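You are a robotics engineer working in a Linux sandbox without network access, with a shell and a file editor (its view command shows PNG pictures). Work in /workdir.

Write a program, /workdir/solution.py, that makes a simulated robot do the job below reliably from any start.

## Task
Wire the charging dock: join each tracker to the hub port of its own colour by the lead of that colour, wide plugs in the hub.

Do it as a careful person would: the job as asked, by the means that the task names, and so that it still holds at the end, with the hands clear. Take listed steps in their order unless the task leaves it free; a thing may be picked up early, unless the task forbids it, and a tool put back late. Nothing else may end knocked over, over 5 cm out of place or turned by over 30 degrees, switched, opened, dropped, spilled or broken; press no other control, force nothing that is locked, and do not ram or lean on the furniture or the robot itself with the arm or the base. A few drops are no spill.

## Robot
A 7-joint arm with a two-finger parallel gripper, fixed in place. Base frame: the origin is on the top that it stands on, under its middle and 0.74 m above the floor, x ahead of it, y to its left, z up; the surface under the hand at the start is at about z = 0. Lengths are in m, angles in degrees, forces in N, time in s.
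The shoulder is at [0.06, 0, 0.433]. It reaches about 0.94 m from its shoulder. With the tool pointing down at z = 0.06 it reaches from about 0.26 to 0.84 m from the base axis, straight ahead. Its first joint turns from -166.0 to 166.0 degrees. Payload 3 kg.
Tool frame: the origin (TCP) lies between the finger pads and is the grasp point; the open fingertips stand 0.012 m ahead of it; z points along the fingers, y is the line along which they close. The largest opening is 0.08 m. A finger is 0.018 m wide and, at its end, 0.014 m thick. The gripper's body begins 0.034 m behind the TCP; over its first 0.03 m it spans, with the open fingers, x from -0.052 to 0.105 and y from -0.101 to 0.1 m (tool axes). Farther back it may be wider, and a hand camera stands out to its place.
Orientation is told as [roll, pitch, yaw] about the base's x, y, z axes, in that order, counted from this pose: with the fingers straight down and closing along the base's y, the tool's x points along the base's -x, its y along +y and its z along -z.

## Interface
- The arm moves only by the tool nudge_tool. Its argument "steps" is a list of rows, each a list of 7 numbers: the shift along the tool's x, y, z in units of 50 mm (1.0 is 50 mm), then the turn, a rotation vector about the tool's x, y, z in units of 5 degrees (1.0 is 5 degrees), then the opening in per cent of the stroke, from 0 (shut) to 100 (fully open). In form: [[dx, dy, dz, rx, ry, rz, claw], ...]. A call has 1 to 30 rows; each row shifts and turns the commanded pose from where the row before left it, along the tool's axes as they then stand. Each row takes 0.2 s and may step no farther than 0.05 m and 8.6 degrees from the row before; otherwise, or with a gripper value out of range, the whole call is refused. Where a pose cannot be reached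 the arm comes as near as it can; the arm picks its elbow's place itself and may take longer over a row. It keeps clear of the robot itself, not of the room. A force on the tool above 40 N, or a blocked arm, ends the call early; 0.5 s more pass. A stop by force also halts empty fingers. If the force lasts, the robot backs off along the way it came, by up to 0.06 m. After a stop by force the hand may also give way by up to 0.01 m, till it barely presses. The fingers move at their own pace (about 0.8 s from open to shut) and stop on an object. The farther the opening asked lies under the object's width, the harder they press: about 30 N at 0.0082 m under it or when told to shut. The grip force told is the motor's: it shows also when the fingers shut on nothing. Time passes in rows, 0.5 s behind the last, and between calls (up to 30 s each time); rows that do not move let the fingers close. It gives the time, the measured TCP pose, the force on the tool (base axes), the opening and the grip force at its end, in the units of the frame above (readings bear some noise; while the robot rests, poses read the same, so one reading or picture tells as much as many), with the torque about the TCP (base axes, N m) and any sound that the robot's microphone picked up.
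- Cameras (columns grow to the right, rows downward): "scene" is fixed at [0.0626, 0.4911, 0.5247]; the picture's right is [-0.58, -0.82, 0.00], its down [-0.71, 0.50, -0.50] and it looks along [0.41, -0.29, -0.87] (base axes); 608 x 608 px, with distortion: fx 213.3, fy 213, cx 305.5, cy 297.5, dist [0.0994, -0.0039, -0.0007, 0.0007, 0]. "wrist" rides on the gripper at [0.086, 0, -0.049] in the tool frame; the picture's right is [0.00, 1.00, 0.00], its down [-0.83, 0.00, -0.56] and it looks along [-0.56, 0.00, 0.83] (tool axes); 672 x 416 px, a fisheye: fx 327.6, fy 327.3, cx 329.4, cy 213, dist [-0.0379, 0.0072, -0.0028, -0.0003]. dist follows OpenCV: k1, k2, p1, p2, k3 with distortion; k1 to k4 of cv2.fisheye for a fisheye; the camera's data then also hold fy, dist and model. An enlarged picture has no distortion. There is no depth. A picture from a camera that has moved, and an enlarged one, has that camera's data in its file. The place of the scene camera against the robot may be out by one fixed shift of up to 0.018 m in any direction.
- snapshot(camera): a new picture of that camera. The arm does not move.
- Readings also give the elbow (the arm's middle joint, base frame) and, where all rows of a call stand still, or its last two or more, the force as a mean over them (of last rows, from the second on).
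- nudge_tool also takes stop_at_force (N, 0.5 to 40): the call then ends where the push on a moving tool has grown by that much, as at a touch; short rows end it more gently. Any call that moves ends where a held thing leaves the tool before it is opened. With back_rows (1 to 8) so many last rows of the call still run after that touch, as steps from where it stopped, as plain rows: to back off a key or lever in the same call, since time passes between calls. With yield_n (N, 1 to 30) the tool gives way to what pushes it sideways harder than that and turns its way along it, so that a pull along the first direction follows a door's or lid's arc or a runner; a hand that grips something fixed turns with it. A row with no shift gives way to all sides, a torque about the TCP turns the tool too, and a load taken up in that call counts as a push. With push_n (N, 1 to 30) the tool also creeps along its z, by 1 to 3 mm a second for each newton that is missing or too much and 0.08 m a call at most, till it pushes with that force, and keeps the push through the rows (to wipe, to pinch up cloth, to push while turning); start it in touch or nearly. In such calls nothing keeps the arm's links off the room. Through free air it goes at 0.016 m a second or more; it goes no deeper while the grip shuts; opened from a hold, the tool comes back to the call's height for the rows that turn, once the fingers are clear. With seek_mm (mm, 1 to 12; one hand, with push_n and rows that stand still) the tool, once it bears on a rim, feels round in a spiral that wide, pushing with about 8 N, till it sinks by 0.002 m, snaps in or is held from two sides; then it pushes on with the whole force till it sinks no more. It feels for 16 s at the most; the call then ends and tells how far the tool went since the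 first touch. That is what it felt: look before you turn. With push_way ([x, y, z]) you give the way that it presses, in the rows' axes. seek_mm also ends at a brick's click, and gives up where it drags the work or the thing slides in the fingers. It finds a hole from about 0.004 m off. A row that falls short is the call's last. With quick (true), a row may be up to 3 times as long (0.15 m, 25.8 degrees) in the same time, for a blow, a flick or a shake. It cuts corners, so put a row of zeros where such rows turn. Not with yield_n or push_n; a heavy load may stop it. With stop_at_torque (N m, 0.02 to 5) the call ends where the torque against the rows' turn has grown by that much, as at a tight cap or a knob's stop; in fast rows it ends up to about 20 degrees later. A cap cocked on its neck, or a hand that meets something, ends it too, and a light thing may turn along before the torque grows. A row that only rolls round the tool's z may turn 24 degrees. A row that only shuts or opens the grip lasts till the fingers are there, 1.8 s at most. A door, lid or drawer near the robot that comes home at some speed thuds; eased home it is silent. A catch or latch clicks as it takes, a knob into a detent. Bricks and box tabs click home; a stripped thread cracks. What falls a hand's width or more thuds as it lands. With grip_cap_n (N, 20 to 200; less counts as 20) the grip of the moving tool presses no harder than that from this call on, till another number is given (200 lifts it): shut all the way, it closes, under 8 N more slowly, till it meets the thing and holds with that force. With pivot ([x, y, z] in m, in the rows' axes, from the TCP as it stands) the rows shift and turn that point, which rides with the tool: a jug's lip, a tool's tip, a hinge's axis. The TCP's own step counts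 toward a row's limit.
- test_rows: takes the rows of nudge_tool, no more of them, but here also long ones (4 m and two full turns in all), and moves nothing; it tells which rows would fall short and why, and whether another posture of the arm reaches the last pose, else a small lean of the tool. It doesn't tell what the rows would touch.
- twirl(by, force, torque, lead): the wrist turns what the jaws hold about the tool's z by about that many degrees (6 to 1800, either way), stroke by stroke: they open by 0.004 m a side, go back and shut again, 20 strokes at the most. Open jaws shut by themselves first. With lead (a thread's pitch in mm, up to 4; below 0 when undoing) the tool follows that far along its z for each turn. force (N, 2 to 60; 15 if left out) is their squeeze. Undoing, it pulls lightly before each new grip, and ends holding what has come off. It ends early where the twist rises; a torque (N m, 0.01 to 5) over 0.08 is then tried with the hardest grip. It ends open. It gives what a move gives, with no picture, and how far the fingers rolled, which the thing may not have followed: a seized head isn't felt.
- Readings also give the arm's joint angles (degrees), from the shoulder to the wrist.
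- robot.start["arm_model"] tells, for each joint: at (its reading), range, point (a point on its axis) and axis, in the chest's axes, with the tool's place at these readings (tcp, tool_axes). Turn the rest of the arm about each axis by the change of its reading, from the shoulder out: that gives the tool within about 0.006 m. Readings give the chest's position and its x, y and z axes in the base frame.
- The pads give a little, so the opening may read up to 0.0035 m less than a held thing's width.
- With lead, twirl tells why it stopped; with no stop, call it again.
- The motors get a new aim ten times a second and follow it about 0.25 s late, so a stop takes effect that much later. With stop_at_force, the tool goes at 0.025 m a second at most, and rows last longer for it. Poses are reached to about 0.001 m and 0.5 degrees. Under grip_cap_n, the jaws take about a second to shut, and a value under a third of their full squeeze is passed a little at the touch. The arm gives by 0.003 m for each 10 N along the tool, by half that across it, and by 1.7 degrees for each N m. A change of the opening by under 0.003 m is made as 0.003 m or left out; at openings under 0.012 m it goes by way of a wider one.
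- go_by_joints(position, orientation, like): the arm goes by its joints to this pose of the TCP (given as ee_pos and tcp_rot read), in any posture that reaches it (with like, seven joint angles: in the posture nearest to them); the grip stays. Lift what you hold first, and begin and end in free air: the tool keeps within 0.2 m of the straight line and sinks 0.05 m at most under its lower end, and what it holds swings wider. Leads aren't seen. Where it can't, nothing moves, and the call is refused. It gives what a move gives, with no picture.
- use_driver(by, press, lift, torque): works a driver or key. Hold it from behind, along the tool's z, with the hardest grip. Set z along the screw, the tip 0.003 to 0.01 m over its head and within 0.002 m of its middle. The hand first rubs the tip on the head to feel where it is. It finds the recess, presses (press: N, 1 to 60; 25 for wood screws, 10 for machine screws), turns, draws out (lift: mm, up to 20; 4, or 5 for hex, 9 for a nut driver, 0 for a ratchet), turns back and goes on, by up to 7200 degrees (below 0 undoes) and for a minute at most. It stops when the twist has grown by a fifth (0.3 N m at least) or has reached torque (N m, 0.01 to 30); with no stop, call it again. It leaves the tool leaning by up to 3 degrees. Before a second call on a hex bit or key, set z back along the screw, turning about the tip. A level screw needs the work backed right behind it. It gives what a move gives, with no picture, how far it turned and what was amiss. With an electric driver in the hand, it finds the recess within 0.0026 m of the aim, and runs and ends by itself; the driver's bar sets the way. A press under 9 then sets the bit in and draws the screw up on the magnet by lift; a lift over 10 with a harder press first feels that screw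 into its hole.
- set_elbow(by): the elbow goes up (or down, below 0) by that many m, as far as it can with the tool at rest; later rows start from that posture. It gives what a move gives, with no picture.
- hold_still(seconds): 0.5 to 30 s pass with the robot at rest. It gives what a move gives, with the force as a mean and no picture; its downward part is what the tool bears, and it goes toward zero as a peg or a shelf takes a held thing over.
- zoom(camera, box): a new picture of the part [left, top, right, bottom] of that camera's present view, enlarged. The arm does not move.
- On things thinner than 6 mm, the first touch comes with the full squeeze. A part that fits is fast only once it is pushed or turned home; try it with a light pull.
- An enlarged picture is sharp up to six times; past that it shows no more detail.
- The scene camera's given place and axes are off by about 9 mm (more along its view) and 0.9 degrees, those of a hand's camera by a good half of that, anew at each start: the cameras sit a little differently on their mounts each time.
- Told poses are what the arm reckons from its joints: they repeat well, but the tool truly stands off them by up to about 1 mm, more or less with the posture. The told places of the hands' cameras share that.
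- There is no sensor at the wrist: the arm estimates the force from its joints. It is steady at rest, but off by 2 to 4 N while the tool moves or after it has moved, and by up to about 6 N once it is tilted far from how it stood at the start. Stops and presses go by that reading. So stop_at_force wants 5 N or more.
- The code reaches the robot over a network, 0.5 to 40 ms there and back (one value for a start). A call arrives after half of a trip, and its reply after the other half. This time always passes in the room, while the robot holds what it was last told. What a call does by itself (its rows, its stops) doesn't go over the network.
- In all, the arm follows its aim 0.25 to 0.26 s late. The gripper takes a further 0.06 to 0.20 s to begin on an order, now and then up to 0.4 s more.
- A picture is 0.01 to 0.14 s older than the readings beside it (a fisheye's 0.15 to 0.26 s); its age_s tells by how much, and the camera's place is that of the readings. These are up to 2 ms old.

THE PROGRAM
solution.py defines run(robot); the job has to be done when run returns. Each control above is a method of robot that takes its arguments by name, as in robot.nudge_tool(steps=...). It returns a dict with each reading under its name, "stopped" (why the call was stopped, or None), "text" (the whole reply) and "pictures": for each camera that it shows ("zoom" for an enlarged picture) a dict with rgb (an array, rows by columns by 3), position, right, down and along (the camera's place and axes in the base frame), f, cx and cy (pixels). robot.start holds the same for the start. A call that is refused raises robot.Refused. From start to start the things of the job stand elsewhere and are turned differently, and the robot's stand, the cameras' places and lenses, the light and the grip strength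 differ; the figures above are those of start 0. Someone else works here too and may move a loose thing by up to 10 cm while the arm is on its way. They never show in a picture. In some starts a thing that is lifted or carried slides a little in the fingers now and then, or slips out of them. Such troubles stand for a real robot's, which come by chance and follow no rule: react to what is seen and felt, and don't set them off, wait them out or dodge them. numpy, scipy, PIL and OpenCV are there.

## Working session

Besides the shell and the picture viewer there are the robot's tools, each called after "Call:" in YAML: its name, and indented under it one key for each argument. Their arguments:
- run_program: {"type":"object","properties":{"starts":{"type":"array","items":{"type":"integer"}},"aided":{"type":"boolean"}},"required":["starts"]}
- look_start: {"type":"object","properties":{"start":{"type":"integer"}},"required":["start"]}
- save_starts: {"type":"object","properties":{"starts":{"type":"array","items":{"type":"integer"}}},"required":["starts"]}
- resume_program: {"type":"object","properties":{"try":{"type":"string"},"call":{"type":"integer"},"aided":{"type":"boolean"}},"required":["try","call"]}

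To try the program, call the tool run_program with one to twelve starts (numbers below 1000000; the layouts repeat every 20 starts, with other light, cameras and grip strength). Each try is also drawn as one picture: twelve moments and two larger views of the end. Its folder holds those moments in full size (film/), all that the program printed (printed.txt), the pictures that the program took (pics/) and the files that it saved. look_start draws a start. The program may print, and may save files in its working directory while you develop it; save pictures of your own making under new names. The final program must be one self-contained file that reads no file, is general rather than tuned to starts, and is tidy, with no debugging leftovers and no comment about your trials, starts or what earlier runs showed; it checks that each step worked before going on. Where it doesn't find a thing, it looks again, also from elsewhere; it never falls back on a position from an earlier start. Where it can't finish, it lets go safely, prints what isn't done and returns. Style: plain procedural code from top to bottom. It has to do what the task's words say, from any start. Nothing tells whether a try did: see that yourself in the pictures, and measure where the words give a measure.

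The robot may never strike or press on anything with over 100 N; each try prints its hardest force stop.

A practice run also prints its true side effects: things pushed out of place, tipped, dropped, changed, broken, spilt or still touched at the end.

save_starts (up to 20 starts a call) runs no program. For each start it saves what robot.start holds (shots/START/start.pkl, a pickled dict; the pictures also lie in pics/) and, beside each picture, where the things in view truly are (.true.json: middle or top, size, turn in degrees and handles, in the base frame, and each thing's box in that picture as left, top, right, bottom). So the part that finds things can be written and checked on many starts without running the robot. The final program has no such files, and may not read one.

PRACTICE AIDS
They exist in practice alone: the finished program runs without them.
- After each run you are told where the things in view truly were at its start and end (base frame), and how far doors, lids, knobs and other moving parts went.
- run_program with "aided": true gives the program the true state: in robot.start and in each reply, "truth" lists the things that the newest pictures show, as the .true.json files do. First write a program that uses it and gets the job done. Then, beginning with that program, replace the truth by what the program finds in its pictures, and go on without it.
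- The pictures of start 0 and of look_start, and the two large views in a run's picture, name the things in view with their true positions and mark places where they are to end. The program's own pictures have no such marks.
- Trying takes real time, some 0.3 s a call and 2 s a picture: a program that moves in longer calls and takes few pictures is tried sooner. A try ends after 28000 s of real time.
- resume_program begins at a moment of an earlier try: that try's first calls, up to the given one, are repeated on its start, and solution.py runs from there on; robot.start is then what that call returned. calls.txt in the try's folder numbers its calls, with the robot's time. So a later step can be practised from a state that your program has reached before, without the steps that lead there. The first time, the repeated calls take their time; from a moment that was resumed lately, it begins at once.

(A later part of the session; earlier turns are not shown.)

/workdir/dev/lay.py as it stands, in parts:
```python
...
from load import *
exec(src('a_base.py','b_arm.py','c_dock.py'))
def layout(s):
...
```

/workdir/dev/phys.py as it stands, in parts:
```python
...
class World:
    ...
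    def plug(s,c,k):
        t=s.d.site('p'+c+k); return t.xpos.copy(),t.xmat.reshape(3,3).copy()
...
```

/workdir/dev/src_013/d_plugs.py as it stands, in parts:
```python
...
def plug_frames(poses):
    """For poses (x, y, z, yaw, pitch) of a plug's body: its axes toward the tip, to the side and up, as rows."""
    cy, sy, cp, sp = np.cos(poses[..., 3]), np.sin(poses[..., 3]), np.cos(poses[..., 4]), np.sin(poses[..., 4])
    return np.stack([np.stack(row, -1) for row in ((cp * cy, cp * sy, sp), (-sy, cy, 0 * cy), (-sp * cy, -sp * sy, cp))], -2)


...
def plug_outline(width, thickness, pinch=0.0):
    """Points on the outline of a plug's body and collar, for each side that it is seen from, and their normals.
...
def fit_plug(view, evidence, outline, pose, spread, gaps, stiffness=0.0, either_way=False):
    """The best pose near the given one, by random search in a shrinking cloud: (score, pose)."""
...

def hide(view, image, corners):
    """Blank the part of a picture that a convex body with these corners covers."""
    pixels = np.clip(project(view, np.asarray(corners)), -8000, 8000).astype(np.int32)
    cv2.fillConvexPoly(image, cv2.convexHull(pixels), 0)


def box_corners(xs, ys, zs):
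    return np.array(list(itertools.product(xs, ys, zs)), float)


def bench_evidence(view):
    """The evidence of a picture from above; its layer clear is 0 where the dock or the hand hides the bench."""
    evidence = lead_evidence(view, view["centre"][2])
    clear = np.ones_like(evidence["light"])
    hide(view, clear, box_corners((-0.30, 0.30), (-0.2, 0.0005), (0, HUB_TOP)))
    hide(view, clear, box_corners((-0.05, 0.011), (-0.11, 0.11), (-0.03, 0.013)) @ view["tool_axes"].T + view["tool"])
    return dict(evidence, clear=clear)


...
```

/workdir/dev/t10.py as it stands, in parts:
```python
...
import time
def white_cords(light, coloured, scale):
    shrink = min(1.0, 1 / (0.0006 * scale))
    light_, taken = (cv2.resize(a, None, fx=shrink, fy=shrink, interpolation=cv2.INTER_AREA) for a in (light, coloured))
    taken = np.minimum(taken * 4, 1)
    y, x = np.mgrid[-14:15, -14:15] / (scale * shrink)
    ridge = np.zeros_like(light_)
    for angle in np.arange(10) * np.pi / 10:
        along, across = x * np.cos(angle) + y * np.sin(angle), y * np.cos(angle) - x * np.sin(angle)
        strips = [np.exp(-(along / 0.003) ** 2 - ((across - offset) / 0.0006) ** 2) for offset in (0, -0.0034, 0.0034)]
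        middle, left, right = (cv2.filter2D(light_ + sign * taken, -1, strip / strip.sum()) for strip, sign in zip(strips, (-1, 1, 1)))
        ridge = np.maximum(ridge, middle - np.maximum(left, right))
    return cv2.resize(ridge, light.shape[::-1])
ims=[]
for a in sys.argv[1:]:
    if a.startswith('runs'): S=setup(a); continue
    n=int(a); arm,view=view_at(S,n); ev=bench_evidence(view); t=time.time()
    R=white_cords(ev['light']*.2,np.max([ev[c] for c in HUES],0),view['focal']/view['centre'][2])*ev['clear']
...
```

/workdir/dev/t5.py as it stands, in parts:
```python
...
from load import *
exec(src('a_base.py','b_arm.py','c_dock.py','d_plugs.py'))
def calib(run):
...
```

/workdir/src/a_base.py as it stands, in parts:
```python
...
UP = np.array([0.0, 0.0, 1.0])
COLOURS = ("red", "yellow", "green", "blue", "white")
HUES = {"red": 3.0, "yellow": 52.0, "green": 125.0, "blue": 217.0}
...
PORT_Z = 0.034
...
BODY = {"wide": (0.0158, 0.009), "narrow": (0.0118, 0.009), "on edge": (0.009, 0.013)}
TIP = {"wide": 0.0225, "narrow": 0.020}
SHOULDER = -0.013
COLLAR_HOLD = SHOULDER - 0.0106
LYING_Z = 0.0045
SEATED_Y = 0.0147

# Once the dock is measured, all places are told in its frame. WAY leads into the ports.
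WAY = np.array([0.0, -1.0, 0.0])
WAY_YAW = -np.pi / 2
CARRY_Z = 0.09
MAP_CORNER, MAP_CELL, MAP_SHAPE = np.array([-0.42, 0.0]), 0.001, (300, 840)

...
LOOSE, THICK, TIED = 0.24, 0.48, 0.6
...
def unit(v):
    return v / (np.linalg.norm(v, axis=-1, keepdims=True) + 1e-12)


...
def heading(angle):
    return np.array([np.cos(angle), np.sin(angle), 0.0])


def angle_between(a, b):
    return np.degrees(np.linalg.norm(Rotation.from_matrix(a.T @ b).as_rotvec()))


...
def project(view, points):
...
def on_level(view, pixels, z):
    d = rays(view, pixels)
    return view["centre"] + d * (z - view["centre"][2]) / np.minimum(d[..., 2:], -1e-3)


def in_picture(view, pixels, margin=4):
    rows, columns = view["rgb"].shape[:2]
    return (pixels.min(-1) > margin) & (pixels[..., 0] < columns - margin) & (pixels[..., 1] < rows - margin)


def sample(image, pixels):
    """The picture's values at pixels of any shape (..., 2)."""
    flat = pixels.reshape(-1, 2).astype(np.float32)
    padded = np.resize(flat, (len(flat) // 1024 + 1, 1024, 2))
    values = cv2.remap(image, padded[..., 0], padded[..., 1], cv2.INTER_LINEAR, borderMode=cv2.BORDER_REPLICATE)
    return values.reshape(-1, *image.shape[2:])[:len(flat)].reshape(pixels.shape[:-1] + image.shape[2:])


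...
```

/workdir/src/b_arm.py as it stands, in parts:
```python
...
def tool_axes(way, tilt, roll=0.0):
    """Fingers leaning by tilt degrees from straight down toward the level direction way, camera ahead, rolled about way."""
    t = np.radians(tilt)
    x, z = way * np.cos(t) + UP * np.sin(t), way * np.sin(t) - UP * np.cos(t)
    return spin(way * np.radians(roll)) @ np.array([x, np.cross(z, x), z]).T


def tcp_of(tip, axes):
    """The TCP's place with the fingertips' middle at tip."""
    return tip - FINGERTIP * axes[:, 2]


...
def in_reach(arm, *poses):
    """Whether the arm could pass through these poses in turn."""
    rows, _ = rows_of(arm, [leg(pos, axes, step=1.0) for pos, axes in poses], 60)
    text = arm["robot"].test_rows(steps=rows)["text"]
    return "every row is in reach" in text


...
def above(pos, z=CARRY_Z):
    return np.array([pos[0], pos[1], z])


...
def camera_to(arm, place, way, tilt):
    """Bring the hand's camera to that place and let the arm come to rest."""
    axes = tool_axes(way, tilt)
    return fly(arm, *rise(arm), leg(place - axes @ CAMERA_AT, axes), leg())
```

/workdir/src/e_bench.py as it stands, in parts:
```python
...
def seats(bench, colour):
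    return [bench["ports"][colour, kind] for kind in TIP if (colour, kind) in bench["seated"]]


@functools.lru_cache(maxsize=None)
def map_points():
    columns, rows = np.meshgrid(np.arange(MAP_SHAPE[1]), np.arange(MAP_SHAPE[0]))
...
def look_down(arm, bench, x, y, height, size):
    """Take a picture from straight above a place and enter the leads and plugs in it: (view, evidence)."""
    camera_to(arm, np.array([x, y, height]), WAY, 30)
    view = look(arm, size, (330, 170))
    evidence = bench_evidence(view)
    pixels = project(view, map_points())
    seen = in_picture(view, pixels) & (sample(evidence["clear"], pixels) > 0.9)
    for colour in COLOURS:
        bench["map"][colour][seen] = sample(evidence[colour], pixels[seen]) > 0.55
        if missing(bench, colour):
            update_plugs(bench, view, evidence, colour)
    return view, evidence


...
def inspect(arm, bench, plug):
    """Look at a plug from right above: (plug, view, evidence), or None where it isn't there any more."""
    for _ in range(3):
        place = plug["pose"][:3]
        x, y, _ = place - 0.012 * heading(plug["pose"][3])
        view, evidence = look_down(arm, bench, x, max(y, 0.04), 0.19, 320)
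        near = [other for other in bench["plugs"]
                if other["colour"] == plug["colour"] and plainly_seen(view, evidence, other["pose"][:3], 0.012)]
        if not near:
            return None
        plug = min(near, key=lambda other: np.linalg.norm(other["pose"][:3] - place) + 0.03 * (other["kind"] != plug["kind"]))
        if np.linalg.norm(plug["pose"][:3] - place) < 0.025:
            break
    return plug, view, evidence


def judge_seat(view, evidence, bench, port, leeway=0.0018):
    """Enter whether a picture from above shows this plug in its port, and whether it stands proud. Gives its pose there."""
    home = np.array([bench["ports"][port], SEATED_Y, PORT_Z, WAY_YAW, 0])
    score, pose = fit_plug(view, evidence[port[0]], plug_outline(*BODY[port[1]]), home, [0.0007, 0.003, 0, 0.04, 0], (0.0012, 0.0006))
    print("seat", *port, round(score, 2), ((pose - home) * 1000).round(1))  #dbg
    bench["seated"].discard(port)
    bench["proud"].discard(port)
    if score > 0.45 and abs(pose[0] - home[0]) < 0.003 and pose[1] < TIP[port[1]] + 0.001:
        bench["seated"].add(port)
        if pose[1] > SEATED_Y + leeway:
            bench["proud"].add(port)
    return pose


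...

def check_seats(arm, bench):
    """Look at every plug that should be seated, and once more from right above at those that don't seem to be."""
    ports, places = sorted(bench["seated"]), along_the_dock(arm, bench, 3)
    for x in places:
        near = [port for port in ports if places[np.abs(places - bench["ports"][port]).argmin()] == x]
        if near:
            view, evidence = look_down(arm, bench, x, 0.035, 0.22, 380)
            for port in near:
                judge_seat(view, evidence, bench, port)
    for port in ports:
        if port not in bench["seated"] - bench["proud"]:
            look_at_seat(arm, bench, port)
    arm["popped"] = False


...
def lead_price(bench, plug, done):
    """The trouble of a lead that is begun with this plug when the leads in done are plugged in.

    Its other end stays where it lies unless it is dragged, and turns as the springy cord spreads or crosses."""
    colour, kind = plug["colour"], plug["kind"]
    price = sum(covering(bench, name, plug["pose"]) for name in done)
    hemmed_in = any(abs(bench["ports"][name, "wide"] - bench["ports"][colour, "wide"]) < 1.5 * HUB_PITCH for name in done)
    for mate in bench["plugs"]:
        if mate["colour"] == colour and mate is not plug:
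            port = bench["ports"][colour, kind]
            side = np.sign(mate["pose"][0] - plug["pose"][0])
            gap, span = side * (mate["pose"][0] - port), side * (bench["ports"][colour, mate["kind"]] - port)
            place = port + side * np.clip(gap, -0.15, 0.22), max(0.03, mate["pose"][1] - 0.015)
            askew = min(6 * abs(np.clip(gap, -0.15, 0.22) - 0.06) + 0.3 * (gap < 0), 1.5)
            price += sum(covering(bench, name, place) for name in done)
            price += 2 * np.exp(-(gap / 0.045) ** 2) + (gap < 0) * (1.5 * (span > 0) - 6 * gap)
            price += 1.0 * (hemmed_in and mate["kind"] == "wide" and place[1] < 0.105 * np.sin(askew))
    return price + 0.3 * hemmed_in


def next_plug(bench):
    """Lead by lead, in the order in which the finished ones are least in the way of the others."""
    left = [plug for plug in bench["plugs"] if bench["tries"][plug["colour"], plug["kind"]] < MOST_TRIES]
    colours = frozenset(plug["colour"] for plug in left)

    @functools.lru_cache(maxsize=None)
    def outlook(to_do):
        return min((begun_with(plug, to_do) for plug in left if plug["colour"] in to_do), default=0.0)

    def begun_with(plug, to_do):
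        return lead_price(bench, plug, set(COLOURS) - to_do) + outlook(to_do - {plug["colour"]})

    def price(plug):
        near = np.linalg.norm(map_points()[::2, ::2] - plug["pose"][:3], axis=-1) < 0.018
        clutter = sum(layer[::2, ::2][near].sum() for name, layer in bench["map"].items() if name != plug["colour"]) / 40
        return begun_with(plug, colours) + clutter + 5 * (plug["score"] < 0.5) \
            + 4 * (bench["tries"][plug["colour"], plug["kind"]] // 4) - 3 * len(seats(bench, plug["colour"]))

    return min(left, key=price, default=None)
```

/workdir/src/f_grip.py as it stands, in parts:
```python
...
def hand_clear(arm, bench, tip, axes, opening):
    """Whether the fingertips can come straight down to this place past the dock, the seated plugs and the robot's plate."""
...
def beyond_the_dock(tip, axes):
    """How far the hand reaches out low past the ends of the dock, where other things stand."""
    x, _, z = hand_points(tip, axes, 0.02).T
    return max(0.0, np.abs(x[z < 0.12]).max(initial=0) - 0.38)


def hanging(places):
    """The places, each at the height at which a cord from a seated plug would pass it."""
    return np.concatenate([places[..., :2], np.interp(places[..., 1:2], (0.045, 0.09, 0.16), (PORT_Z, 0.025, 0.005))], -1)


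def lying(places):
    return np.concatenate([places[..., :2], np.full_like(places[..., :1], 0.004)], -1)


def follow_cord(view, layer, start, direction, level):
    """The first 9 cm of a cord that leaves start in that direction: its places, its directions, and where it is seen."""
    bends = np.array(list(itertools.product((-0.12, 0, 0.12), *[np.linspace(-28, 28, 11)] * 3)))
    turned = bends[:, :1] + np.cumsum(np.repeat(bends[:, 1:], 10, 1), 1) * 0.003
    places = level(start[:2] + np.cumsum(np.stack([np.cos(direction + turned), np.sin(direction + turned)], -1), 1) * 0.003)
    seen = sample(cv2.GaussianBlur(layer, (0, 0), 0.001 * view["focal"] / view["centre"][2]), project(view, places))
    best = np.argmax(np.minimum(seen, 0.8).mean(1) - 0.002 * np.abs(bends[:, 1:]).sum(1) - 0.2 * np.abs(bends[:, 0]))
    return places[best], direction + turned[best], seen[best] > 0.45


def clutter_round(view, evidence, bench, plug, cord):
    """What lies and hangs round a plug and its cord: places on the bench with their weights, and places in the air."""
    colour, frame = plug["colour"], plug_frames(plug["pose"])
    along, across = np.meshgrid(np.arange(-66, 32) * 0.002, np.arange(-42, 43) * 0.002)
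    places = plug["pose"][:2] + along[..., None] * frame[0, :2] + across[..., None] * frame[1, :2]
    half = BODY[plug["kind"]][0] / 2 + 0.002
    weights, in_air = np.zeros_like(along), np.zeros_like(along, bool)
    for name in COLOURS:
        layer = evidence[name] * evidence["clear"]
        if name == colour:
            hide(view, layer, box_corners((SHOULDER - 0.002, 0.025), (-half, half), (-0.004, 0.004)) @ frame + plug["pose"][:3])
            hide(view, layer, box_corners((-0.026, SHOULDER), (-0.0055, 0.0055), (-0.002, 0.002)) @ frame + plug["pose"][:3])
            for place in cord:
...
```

View /tmp/m.png

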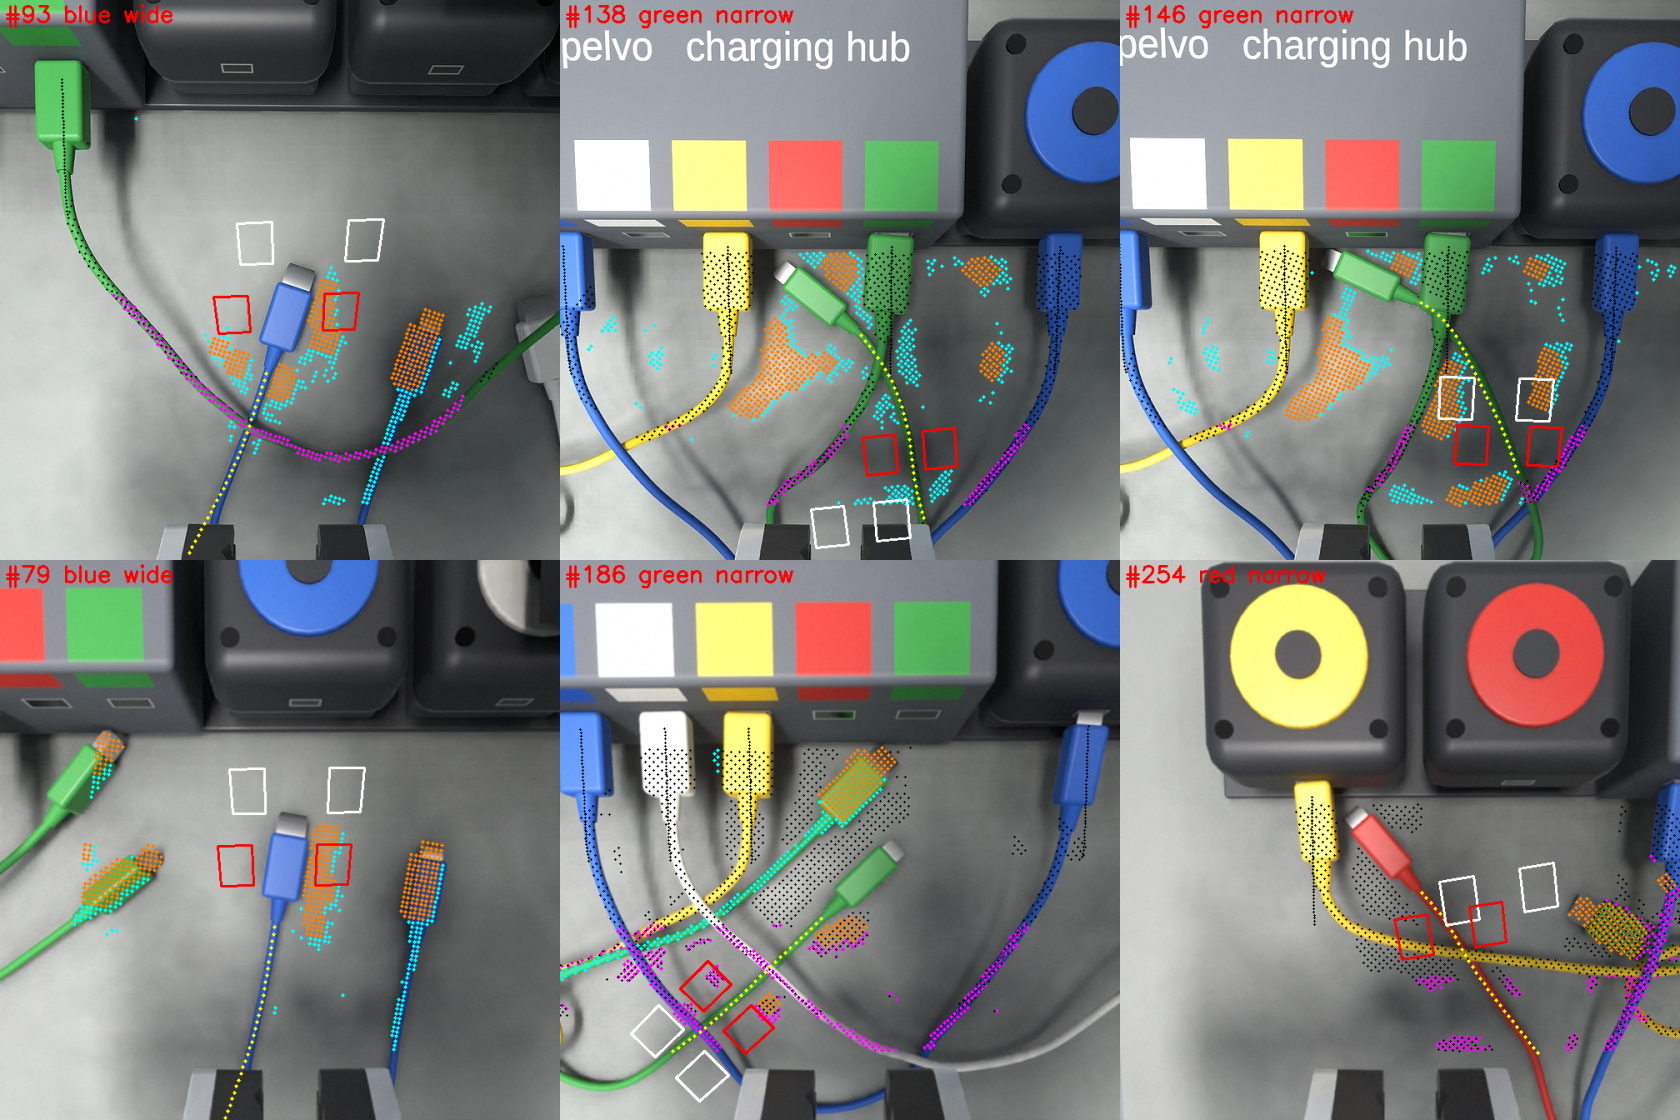

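```bash
cd /workdir; cp -r src dev/src_014
python3 - <<'EOF'
import re
def sub(path, old, new, count=1):
    s=open(path).read(); assert s.count(old)>=1, (path, old[:60]); assert count!=1 or s.count(old)==1, (path, 'many', old[:60])
    open(path,'w').write(s.replace(old,new))
A,B,D,E,F,G=['src/'+n for n in ('a_base.py','b_arm.py','d_plugs.py','e_bench.py','f_grip.py','g_run.py')]
sub(A,'''LYING_Z = 0.0045
SEATED_Y = 0.0147
''','''COLLAR_END = -0.0225
LYING_Z = 0.0045
SEATED_Y = 0.0147
CORD_LENGTH, CORD_STEP = 0.34, 0.004
''')
sub(A,'''WAY_YAW = -np.pi / 2
''','''WAY_YAW = -np.pi / 2
NOSE_UP = np.cross(WAY, UP)
''')
# ---- seeing
sub(D,'''def hide(view, image, corners):''','''def white_cords(light, coloured, scale):
    """A picture that is about 1 on thin bright lines with darker, colourless bench on both sides."""
    shrink = min(1.0, 1 / (0.0006 * scale))
    small, taken = (cv2.resize(a, None, fx=shrink, fy=shrink, interpolation=cv2.INTER_AREA) for a in (light, coloured))
    taken = 5 * np.minimum(taken * 4, 1)
    y, x = np.mgrid[-14:15, -14:15] / (scale * shrink)
    ridge = np.zeros_like(small)
    for angle in np.arange(10) * np.pi / 10:
        along, across = x * np.cos(angle) + y * np.sin(angle), y * np.cos(angle) - x * np.sin(angle)
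        strips = [np.exp(-(along / 0.003) ** 2 - ((across - offset) / 0.0006) ** 2) for offset in (0, -0.0034, 0.0034)]
        middle, left, right = (cv2.filter2D(small + sign * taken, -1, strip / strip.sum()) for strip, sign in zip(strips, (-1, 1, 1)))
        ridge = np.maximum(ridge, middle - np.maximum(left, right))
    return np.minimum(cv2.resize(ridge, light.shape[::-1]) / 0.675, 1)


def hide(view, image, corners):''')
sub(D,'''    """The evidence of a picture from above; its layer clear is 0 where the dock or the hand hides the bench."""''',
'''    """The evidence of a picture from above. Its layer clear is 0 where the dock or the hand hides the bench.

    Under cords it has a layer for each colour that leaves out the bench's pale patches, and with them the white plugs."""''')
sub(D,'''    return dict(evidence, clear=clear)
''','''    cords = {name: evidence[name] * clear for name in HUES}
    cords["white"] = clear * white_cords(evidence["light"], np.max([evidence[name] for name in HUES], 0), view["focal"] / view["centre"][2])
    return dict(evidence, clear=clear, cords=cords)
''')
s=open(D).read()
s+='''

def hanging(places):
    """The places, each at the height at which a cord from a seated plug would pass it."""
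    return np.concatenate([places[..., :2], np.interp(places[..., 1:2], (0.045, 0.09, 0.16), (PORT_Z, 0.025, 0.005))], -1)


def lying(places):
    return np.concatenate([places[..., :2], np.full_like(places[..., :1], 0.004)], -1)


def follow_cord(view, evidence, colour, start, direction, level, length):
    """Trace a cord that leaves start in that direction, up to a long gap: its places, its directions, and where it is seen."""
    soft = cv2.GaussianBlur(evidence["cords"][colour], (0, 0), 0.001 * view["focal"] / view["centre"][2])
    bends = np.linspace(-0.24, 0.24, 7)
    paths, scores = np.array([[[start[0], start[1], direction, 1.0]]]), np.zeros(1)
    for _ in range(int(length / CORD_STEP)):
        angles = (paths[:, -1, 2:3] + bends).ravel()
        places = np.repeat(paths[:, -1, :2], len(bends), 0) + CORD_STEP * np.c_[np.cos(angles), np.sin(angles)]
        pixels = project(view, level(places))
        in_view = in_picture(view, pixels) & (sample(evidence["clear"], pixels) > 0.5)
        seen = sample(soft, pixels) * in_view
        totals = (scores[:, None] - 3 * bends ** 2).ravel() + np.where(in_view, np.minimum(seen, 0.8), 0.4 * (places[:, 1] > 0.01))
        order = np.argsort(-totals)
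        unlike = np.unique(np.round(np.c_[places / 0.0015, angles / 0.08])[order], axis=0, return_index=True)[1]
        kept = order[np.sort(unlike)[:400]]
        paths, scores = np.concatenate([paths[kept // len(bends)], np.c_[places, angles, seen][kept, None]], 1), totals[kept]
    shown = np.flatnonzero(paths[0, :, 3] > 0.45)
    path = paths[0, :shown[np.argmax(np.diff(shown, append=np.inf) > 10)] + 1]
    return level(path[:, :2]), path[:, 2], path[:, 3] > 0.45
'''
open(D,'w').write(s)
# ---- bench
sub(E,'''@functools.lru_cache(maxsize=None)
def map_points():''','''def port_of(plug):
    return plug["colour"], plug["kind"]


def mate_of(port):
    return port[0], "wide" if port[1] == "narrow" else "narrow"


def lost_ports(bench):
    return [port for port in bench["ports"] if port not in bench["seated"] and port not in map(port_of, bench["plugs"])]


@functools.lru_cache(maxsize=None)
def map_points():''')
sub(E,'''    camera_to(arm, np.array([x, y, height]), WAY, 30)
''','''    camera_to(arm, np.array([x, y, height]), WAY, np.clip(np.degrees(np.arctan2(y + 0.01, height)), 22, 32))
''')
sub(E,'''sample(evidence[colour], pixels[seen]) > 0.55''','''sample(evidence["cords"][colour], pixels[seen]) > 0.55''')
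sub(E,'''        x, y, _ = place - 0.012 * heading(plug["pose"][3])
        view, evidence = look_down(arm, bench, x, max(y, 0.04), 0.19, 320)
''','''        x, y, _ = place - 0.025 * heading(plug["pose"][3])
        view, evidence = look_down(arm, bench, x, np.clip(y, 0.075, 0.19), 0.21, 330)
''')
s=open(E).read()
a,b=s.index('def judge_seat('),s.index('def check_seats(')
s=s[:a]+'''def guess_plug(arm, bench, port):
    """Follow the cord of a plug that doesn't show from its other end, and take the plug to lie where the cord is lost to view.

    Gives (plug, view, evidence), or None where the other end isn't known either."""
    ends = [plug["pose"] for plug in bench["plugs"] if port_of(plug) == mate_of(port)]
    if mate_of(port) in bench["seated"]:
        ends = [home_pose(bench, mate_of(port))]
    if not ends:
        return None
    rear = ends[0][:3] + COLLAR_END * heading(ends[0][3])
    middle = np.mean(np.r_[map_points()[bench["map"][port[0]] > 0, 0], rear[0]])
    view, evidence = look_down(arm, bench, np.clip(middle, rear[0] - 0.1, rear[0] + 0.1), 0.12, 0.27, 400)
    start = on_level(view, project(view, rear), 0.004)
    places, directions, _ = follow_cord(view, evidence, port[0], start, ends[0][3] + np.pi, lying, CORD_LENGTH)
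    pose = np.r_[places[-1, :2] - COLLAR_END * heading(directions[-1])[:2], LYING_Z, directions[-1], 0]
    return {"colour": port[0], "kind": port[1], "pose": pose, "score": 0.0, "on edge": False, "wideness": 0.0}, view, evidence


def home_pose(bench, port):
    return np.array([bench["ports"][port], SEATED_Y, PORT_Z, WAY_YAW, 0])


def judge_seat(view, evidence, bench, port):
    """Enter whether a picture from above shows this plug in its port, and whether it stands proud. Gives its pose there."""
    home = home_pose(bench, port)
    score, pose = fit_plug(view, evidence[port[0]], plug_outline(*BODY[port[1]]), home, [0.0007, 0.003, 0, 0.04, 0], (0.0012, 0.0006))
    print("seat", *port, round(score, 2), ((pose - home) * 1000).round(1))  #dbg
    bench["seated"].discard(port)
    bench["proud"].discard(port)
    if score > 0.45 and abs(pose[0] - home[0]) < 0.003 and pose[1] < TIP[port[1]] + 0.001:
        bench["seated"].add(port)
        bench["plugs"] = [plug for plug in bench["plugs"] if port_of(plug) != port]
        if pose[1] > bench["limits"][port]:
            bench["proud"].add(port)
    return pose


def look_at_seat(arm, bench, port):
    return judge_seat(*look_down(arm, bench, bench["ports"][port], 0.06, 0.21, 380), bench, port)


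def confirm_seat(arm, bench, port, snapped):
    """Look at a plug that was just pushed in, and note how far out it may show from now on. One that snapped is trusted more."""
    bench["seated"].add(port)
    bench["limits"][port] = SEATED_Y + (0.003 if snapped else 0)
    pose = look_at_seat(arm, bench, port)
    if port not in bench["proud"]:
        bench["limits"][port] = np.clip(pose[1], SEATED_Y - 0.0008, SEATED_Y + 0.0005) + 0.0025


'''+s[b:]
open(E,'w').write(s)
sub(E,'''            price += 2 * np.exp(-(gap / 0.045) ** 2) + (gap < 0) * (1.5 * (span > 0) - 6 * gap)
''','''            price += 2 * np.exp(-(gap / 0.045) ** 2) + (gap < 0) * (1.5 * (span > 0) - 6 * gap) + np.interp(gap, (-0.16, -0.11), (5, 0))
''')
sub(E,'''bench["tries"][plug["colour"], plug["kind"]]''','''bench["tries"][port_of(plug)]''',0)
EOF
cat > /tmp/f_new.py <<'EOF'
def clutter_round(view, evidence, bench, plug, cord):
    """What lies and hangs round a plug and its cord: places on the bench with their weights, and places in the air."""
    colour, frame = plug["colour"], plug_frames(plug["pose"])
    places = np.stack(np.meshgrid(plug["pose"][0] + np.arange(-80, 81) * 0.002, np.arange(135) * 0.002), -1)
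    half = BODY[plug["kind"]][0] / 2 + 0.002
    weights, in_air = np.zeros(places.shape[:2]), np.zeros(places.shape[:2], bool)
    for name in COLOURS:
        layer = evidence["cords"][name].copy()
        if name in (colour, "white"):
            hide(view, layer, box_corners((SHOULDER - 0.002 if name == colour else 0.011, 0.025), (-half, half), (-0.004, 0.004)) @ frame + plug["pose"][:3])
        if name == colour:
            hide(view, layer, box_corners((-0.026, SHOULDER), (-0.0055, 0.0055), (-0.002, 0.002)) @ frame + plug["pose"][:3])
            for place in cord:
                hide(view, layer, place + box_corners((-0.004, 0.004), (-0.004, 0.004), (0,)))
        low, high = (in_picture(view, pixels) & (sample(layer, pixels) > 0.55) for pixels in (project(view, level(places)) for level in (lying, hanging)))
        tied = len(seats(bench, name))
        if tied:
            in_air |= high & (places[..., 1] < 0.11)
            low &= (places[..., 1] > 0.075) | (tied == 1 and name != colour)
        weights = np.maximum(weights, low * (TIED if tied else LOOSE))
    for other in bench["plugs"]:
        if port_of(other) != port_of(plug):
            along, across = np.moveaxis((places - other["pose"][:2]) @ plug_frames(other["pose"])[:2, :2].T, -1, 0)
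            weights[(np.abs(along - 0.003) < 0.019) & (np.abs(across) < BODY[other["kind"]][0] / 2)] = THICK
    known = [np.c_[np.full(40, bench["ports"][port]), np.linspace(0.005, 0.05, 40)] for port in bench["seated"]]
    for x in seats(bench, colour):
        own, _, seen = follow_cord(view, evidence, colour, np.array([x, SEATED_Y - COLLAR_END]), -WAY_YAW, hanging, 0.09)
        known += 4 * [own[seen, :2]]
    return places[weights > 0], weights[weights > 0], np.vstack([places[in_air]] + known)


def grip_options(plug, cord, directions, seen):
    """Ways to take a plug: by its body or collar for the port, or anywhere on it or its cord to move it on the bench.

    With a run-in the fingers land that much nearer the tip and sweep back, pushing leads off the plug."""
    middle, yaw = plug["pose"][:3], plug["pose"][3]
    width = BODY["on edge" if plug["on edge"] else plug["kind"]][0]
    holds = [("body", toe - 0.009 * np.cos(np.radians(tilt)), tilt, turn, run_in, price)
             for tilt, toe, price in ((14, 0.008, 0), (7, 0.008, 0.1), (14, 0.003, 0.3), (25, 0.009, 0.05), (35, 0.009, 0.3))
             for turn in range(-30, 31, 10) for run_in in (0, 0.011, 0.021, 0.031)]
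    holds += [("collar", COLLAR_HOLD - abs(turn) / 8000, 7, turn, run_in, 0.5 + abs(turn) / 40)
              for turn in (-8, 0, 8) for run_in in (-0.002, 0.012, 0.024, 0.036, 0.048)]
    if plug["on edge"]:
        holds = []
    holds += [("any", place, tilt, turn + reverse, 0, 3 + reverse / 180 + abs(place) * 15 + tilt / 100)
              for place in (-0.024, -0.012, 0, 0.01, 0.02) for tilt in (7, 30) for turn in range(-45, 46, 15) for reverse in (0, 180)]
    options = []
    for hold, place, tilt, turn, run_in, price in holds if plug["score"] else ():
        askew = np.radians(abs((turn + 90) % 180 - 90))
        foremost = place + run_in + 0.009 + width / 2 * np.sin(askew)
        opening = (width if foremost > SHOULDER - 0.002 else 0.006) / np.cos(askew) + 0.022 * np.tan(askew) + 0.0065
        options.append({"hold": hold, "place": place, "tilt": tilt, "yaw": yaw + np.radians(turn), "opening": opening,
                        "tip": middle + heading(yaw) * place, "run-in": heading(yaw) * run_in, "cord": 0.0,
                        "price": price + 4 * askew ** 2 + (0.2 + 8 * run_in if run_in > 0 else 0)})
    for index, tilt, turn in itertools.product(range(4, len(cord) - 2), (7, 20), (0, -0.4, 0.4)):
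        if seen[index - 1:index + 2].all():
            options.append({"hold": "cord", "tilt": tilt, "yaw": directions[index] + np.pi + turn, "opening": 0.0125 + 0.015 * abs(turn),
                            "tip": cord[index], "run-in": np.zeros(3), "cord": index * CORD_STEP,
                            "price": 3.3 + 0.06 * index + abs(turn) + tilt / 100})
    return options


def finger_zones(places, grips, margin):
    """For each grip and place, where the fingers land: whether it is between them, under one, or swept by the run-in."""
    yaws, openings = (np.array([[grip[key]] for grip in grips]) for key in ("yaw", "opening"))
    tips, run_ins = (np.array([grip[key] for grip in grips]) for key in ("tip", "run-in"))
    dx, dy = np.moveaxis(places - (tips + run_ins)[:, None, :2], -1, 0)
    ahead = dx * np.cos(yaws) + dy * np.sin(yaws)
    out = np.abs(dy * np.cos(yaws) - dx * np.sin(yaws)) - openings / 2
    level_with = (ahead > -0.012) & (ahead < 0.009 + margin)
    swept = (out < 0.0155) & (ahead <= -0.012) & (ahead > -0.012 - np.linalg.norm(run_ins, axis=1, keepdims=True))
    return level_with & (out < margin), level_with & (out >= margin) & (out < 0.0155), swept


def by_price(grips, low, weights, in_air):
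    """The grips in the order of their price, to which is added what their fingers would catch, tread on or sweep."""
    between, under, swept = finger_zones(low, grips, 0.001)
    prices = (between + under * np.where(weights == THICK, 1, 0.06 / weights) + 0.05 * swept) @ weights
    between, under, swept = finger_zones(in_air, grips, 0.003)
    prices += (TIED * between + 0.06 * under + 0.02 * swept).sum(1)
    return sorted((dict(grip, price=grip["price"] + price) for grip, price in zip(grips, prices)), key=lambda grip: grip["price"])


def carry_axes(grip):
    """The tool's axes with the held plug level and pointing into the ports. The pads set a body square, but not a collar."""
    return tool_axes(WAY, grip["tilt"], grip["roll"] if grip["hold"] == "collar" else 0)


def seated_tip(bench, plug, grip):
    """Where the fingertips are with the plug home in its port."""
    return np.array([bench["ports"][port_of(plug)], SEATED_Y - grip["place"], PORT_Z - plug["pose"][2] + grip["tip"][2]])


def fitted_in(arm, bench, plug, option):
    """The option as a grip, with the least roll that lifts the hand's near end over the dock. None where there is no room."""
    side = -np.sign(np.cos(option["yaw"]))
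    thin = option["hold"] in ("cord", "collar") or option["opening"] < 0.014 or option["place"] < SHOULDER
    for roll in (0, 3) if thin else (0, 4, 8, 11):
        height = 0.009 * np.sin(np.radians(option["tilt"])) + (option["opening"] / 2 + 0.014) * np.sin(np.radians(roll))
        if roll and height > (0.003 if thin else 0.0075):
            break
        grip = dict(option, tip=above(option["tip"], height), roll=side * roll,
                    axes=tool_axes(heading(option["yaw"]), option["tilt"], side * roll))
        if all(hand_clear(arm, bench, grip["tip"] + share * grip["run-in"], grip["axes"], grip["opening"]) for share in (0, 1)):
            grip["price"] += 0.03 * roll + 15 * beyond_the_dock(grip["tip"], grip["axes"])
            if grip["hold"] in ("any", "cord"):
                return grip
            held = BODY[plug["kind"]][0] if grip["hold"] == "body" else 0.005
            seat = seated_tip(bench, plug, grip)
            grip["price"] += 0.3 * (not hand_clear(arm, bench, seat, tool_axes(WAY, grip["tilt"] - 5), held))
            return grip if hand_clear(arm, bench, seat, carry_axes(grip), held) else None
    return None


def slack(bench, colour, place, used):
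    """How much cord is to spare between a seated plug of that colour, if any, and a place that much cord from the other plug."""
    return min((CORD_LENGTH - 0.07 - used - np.hypot(place[0] - x, place[1] - 0.067) for x in seats(bench, colour)), default=1.0)


def way_out(arm, bench, plug, grip, clutter):
    """The shifts that draw a gripped plug out from under whatever lies or hangs over it ahead of the fingers.

    The fingers rise first, so as to pass over the cords behind them."""
    along, across = ((clutter - plug["pose"][:2]) @ plug_frames(plug["pose"])[:2, :2].T).T
    over = along[(np.abs(across) < 0.011) & (along > (grip["tip"] - plug["pose"][:3]) @ heading(plug["pose"][3])) & (along < 0.025)]
    if grip["hold"] == "cord":
        lift, back = 0.04 * UP, 0.06 * unit(lying(grip["tip"]) - plug["pose"][:3])
    elif len(over) > 2:
        lift, back = 0.012 * UP, -heading(plug["pose"][3]) * min(0.03 - over.min(), 0.06)
    else:
        return []
    for shift in (back, 0.7 * back - 0.015 * WAY, 0.5 * back, -0.025 * WAY):
        if slack(bench, plug["colour"], grip["tip"] + shift, grip["cord"]) > 0 \
                and all(hand_clear(arm, bench, grip["tip"] + lift + share * shift, grip["axes"], 0.016) for share in (0.5, 1)):
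            return [lift, lift + shift]
    return []


def plan_grip(arm, bench, plug, view, evidence):
    """The cheapest grip that the hand has room for and the arm can reach. Holds that missed cost more, and chance brings in others."""
    middle, yaw, port = plug["pose"][:3], plug["pose"][3], port_of(plug)
    cord = follow_cord(view, evidence, plug["colour"], middle + COLLAR_END * heading(yaw), yaw + np.pi, lying, 0.17)
    low, weights, in_air = clutter_round(view, evidence, bench, plug, cord[0])
    grips = [grip for grip in (fitted_in(arm, bench, plug, option) for option in grip_options(plug, *cord)) if grip]
    for grip, chance in zip(grips, np.random.default_rng(bench["tries"][port]).random(len(grips))):
        grip["price"] += 0.3 * max(bench["tries"][port] - 2, 0) * chance + 1.5 * bench["missed"][port].count(grip["hold"])
    refused = []
    for grip in by_price(grips, low, weights, in_air) if grips else ():
        if any(angle_between(grip["axes"], axes) < 4 for axes in refused):
            continue
        pos = tcp_of(grip["tip"], grip["axes"])
        poses = [(above(pos), grip["axes"]), (pos, grip["axes"]), (above(pos), grip["axes"])]
        if grip["hold"] in ("body", "collar"):
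            home = tcp_of(seated_tip(bench, plug, grip), carry_axes(grip))
            poses += [(above(home - 0.04 * WAY), carry_axes(grip)), (home, carry_axes(grip))]
        if in_reach(arm, *poses):
            grip["way out"] = way_out(arm, bench, plug, grip, np.vstack([low, in_air]))
            print("grip", grip["hold"], "at %d tilt %d turn %d roll %d open %d" % (-grip["cord"] * 1000 or grip["place"] * 1000, grip["tilt"], (np.degrees(grip["yaw"] - yaw) + 180) % 360 - 180, grip["roll"], grip["opening"] * 1000), "run-in %d" % (grip["run-in"] @ heading(yaw) * 1000), "out", (grip["way out"][-1][:2] * 1000).round() if grip["way out"] else "[0. 0.]", "price %.2f" % grip["price"], "refused", len(refused))  #dbg
            return grip
        refused.append(grip["axes"])
    return None
EOF
python3 - <<'EOF'
s=open('/workdir/src/f_grip.py').read()
open('/workdir/src/f_grip.py','w').write(s[:s.index('def hanging(')]+open('/tmp/f_new.py').read())
EOF
```

```text
(no output)
```

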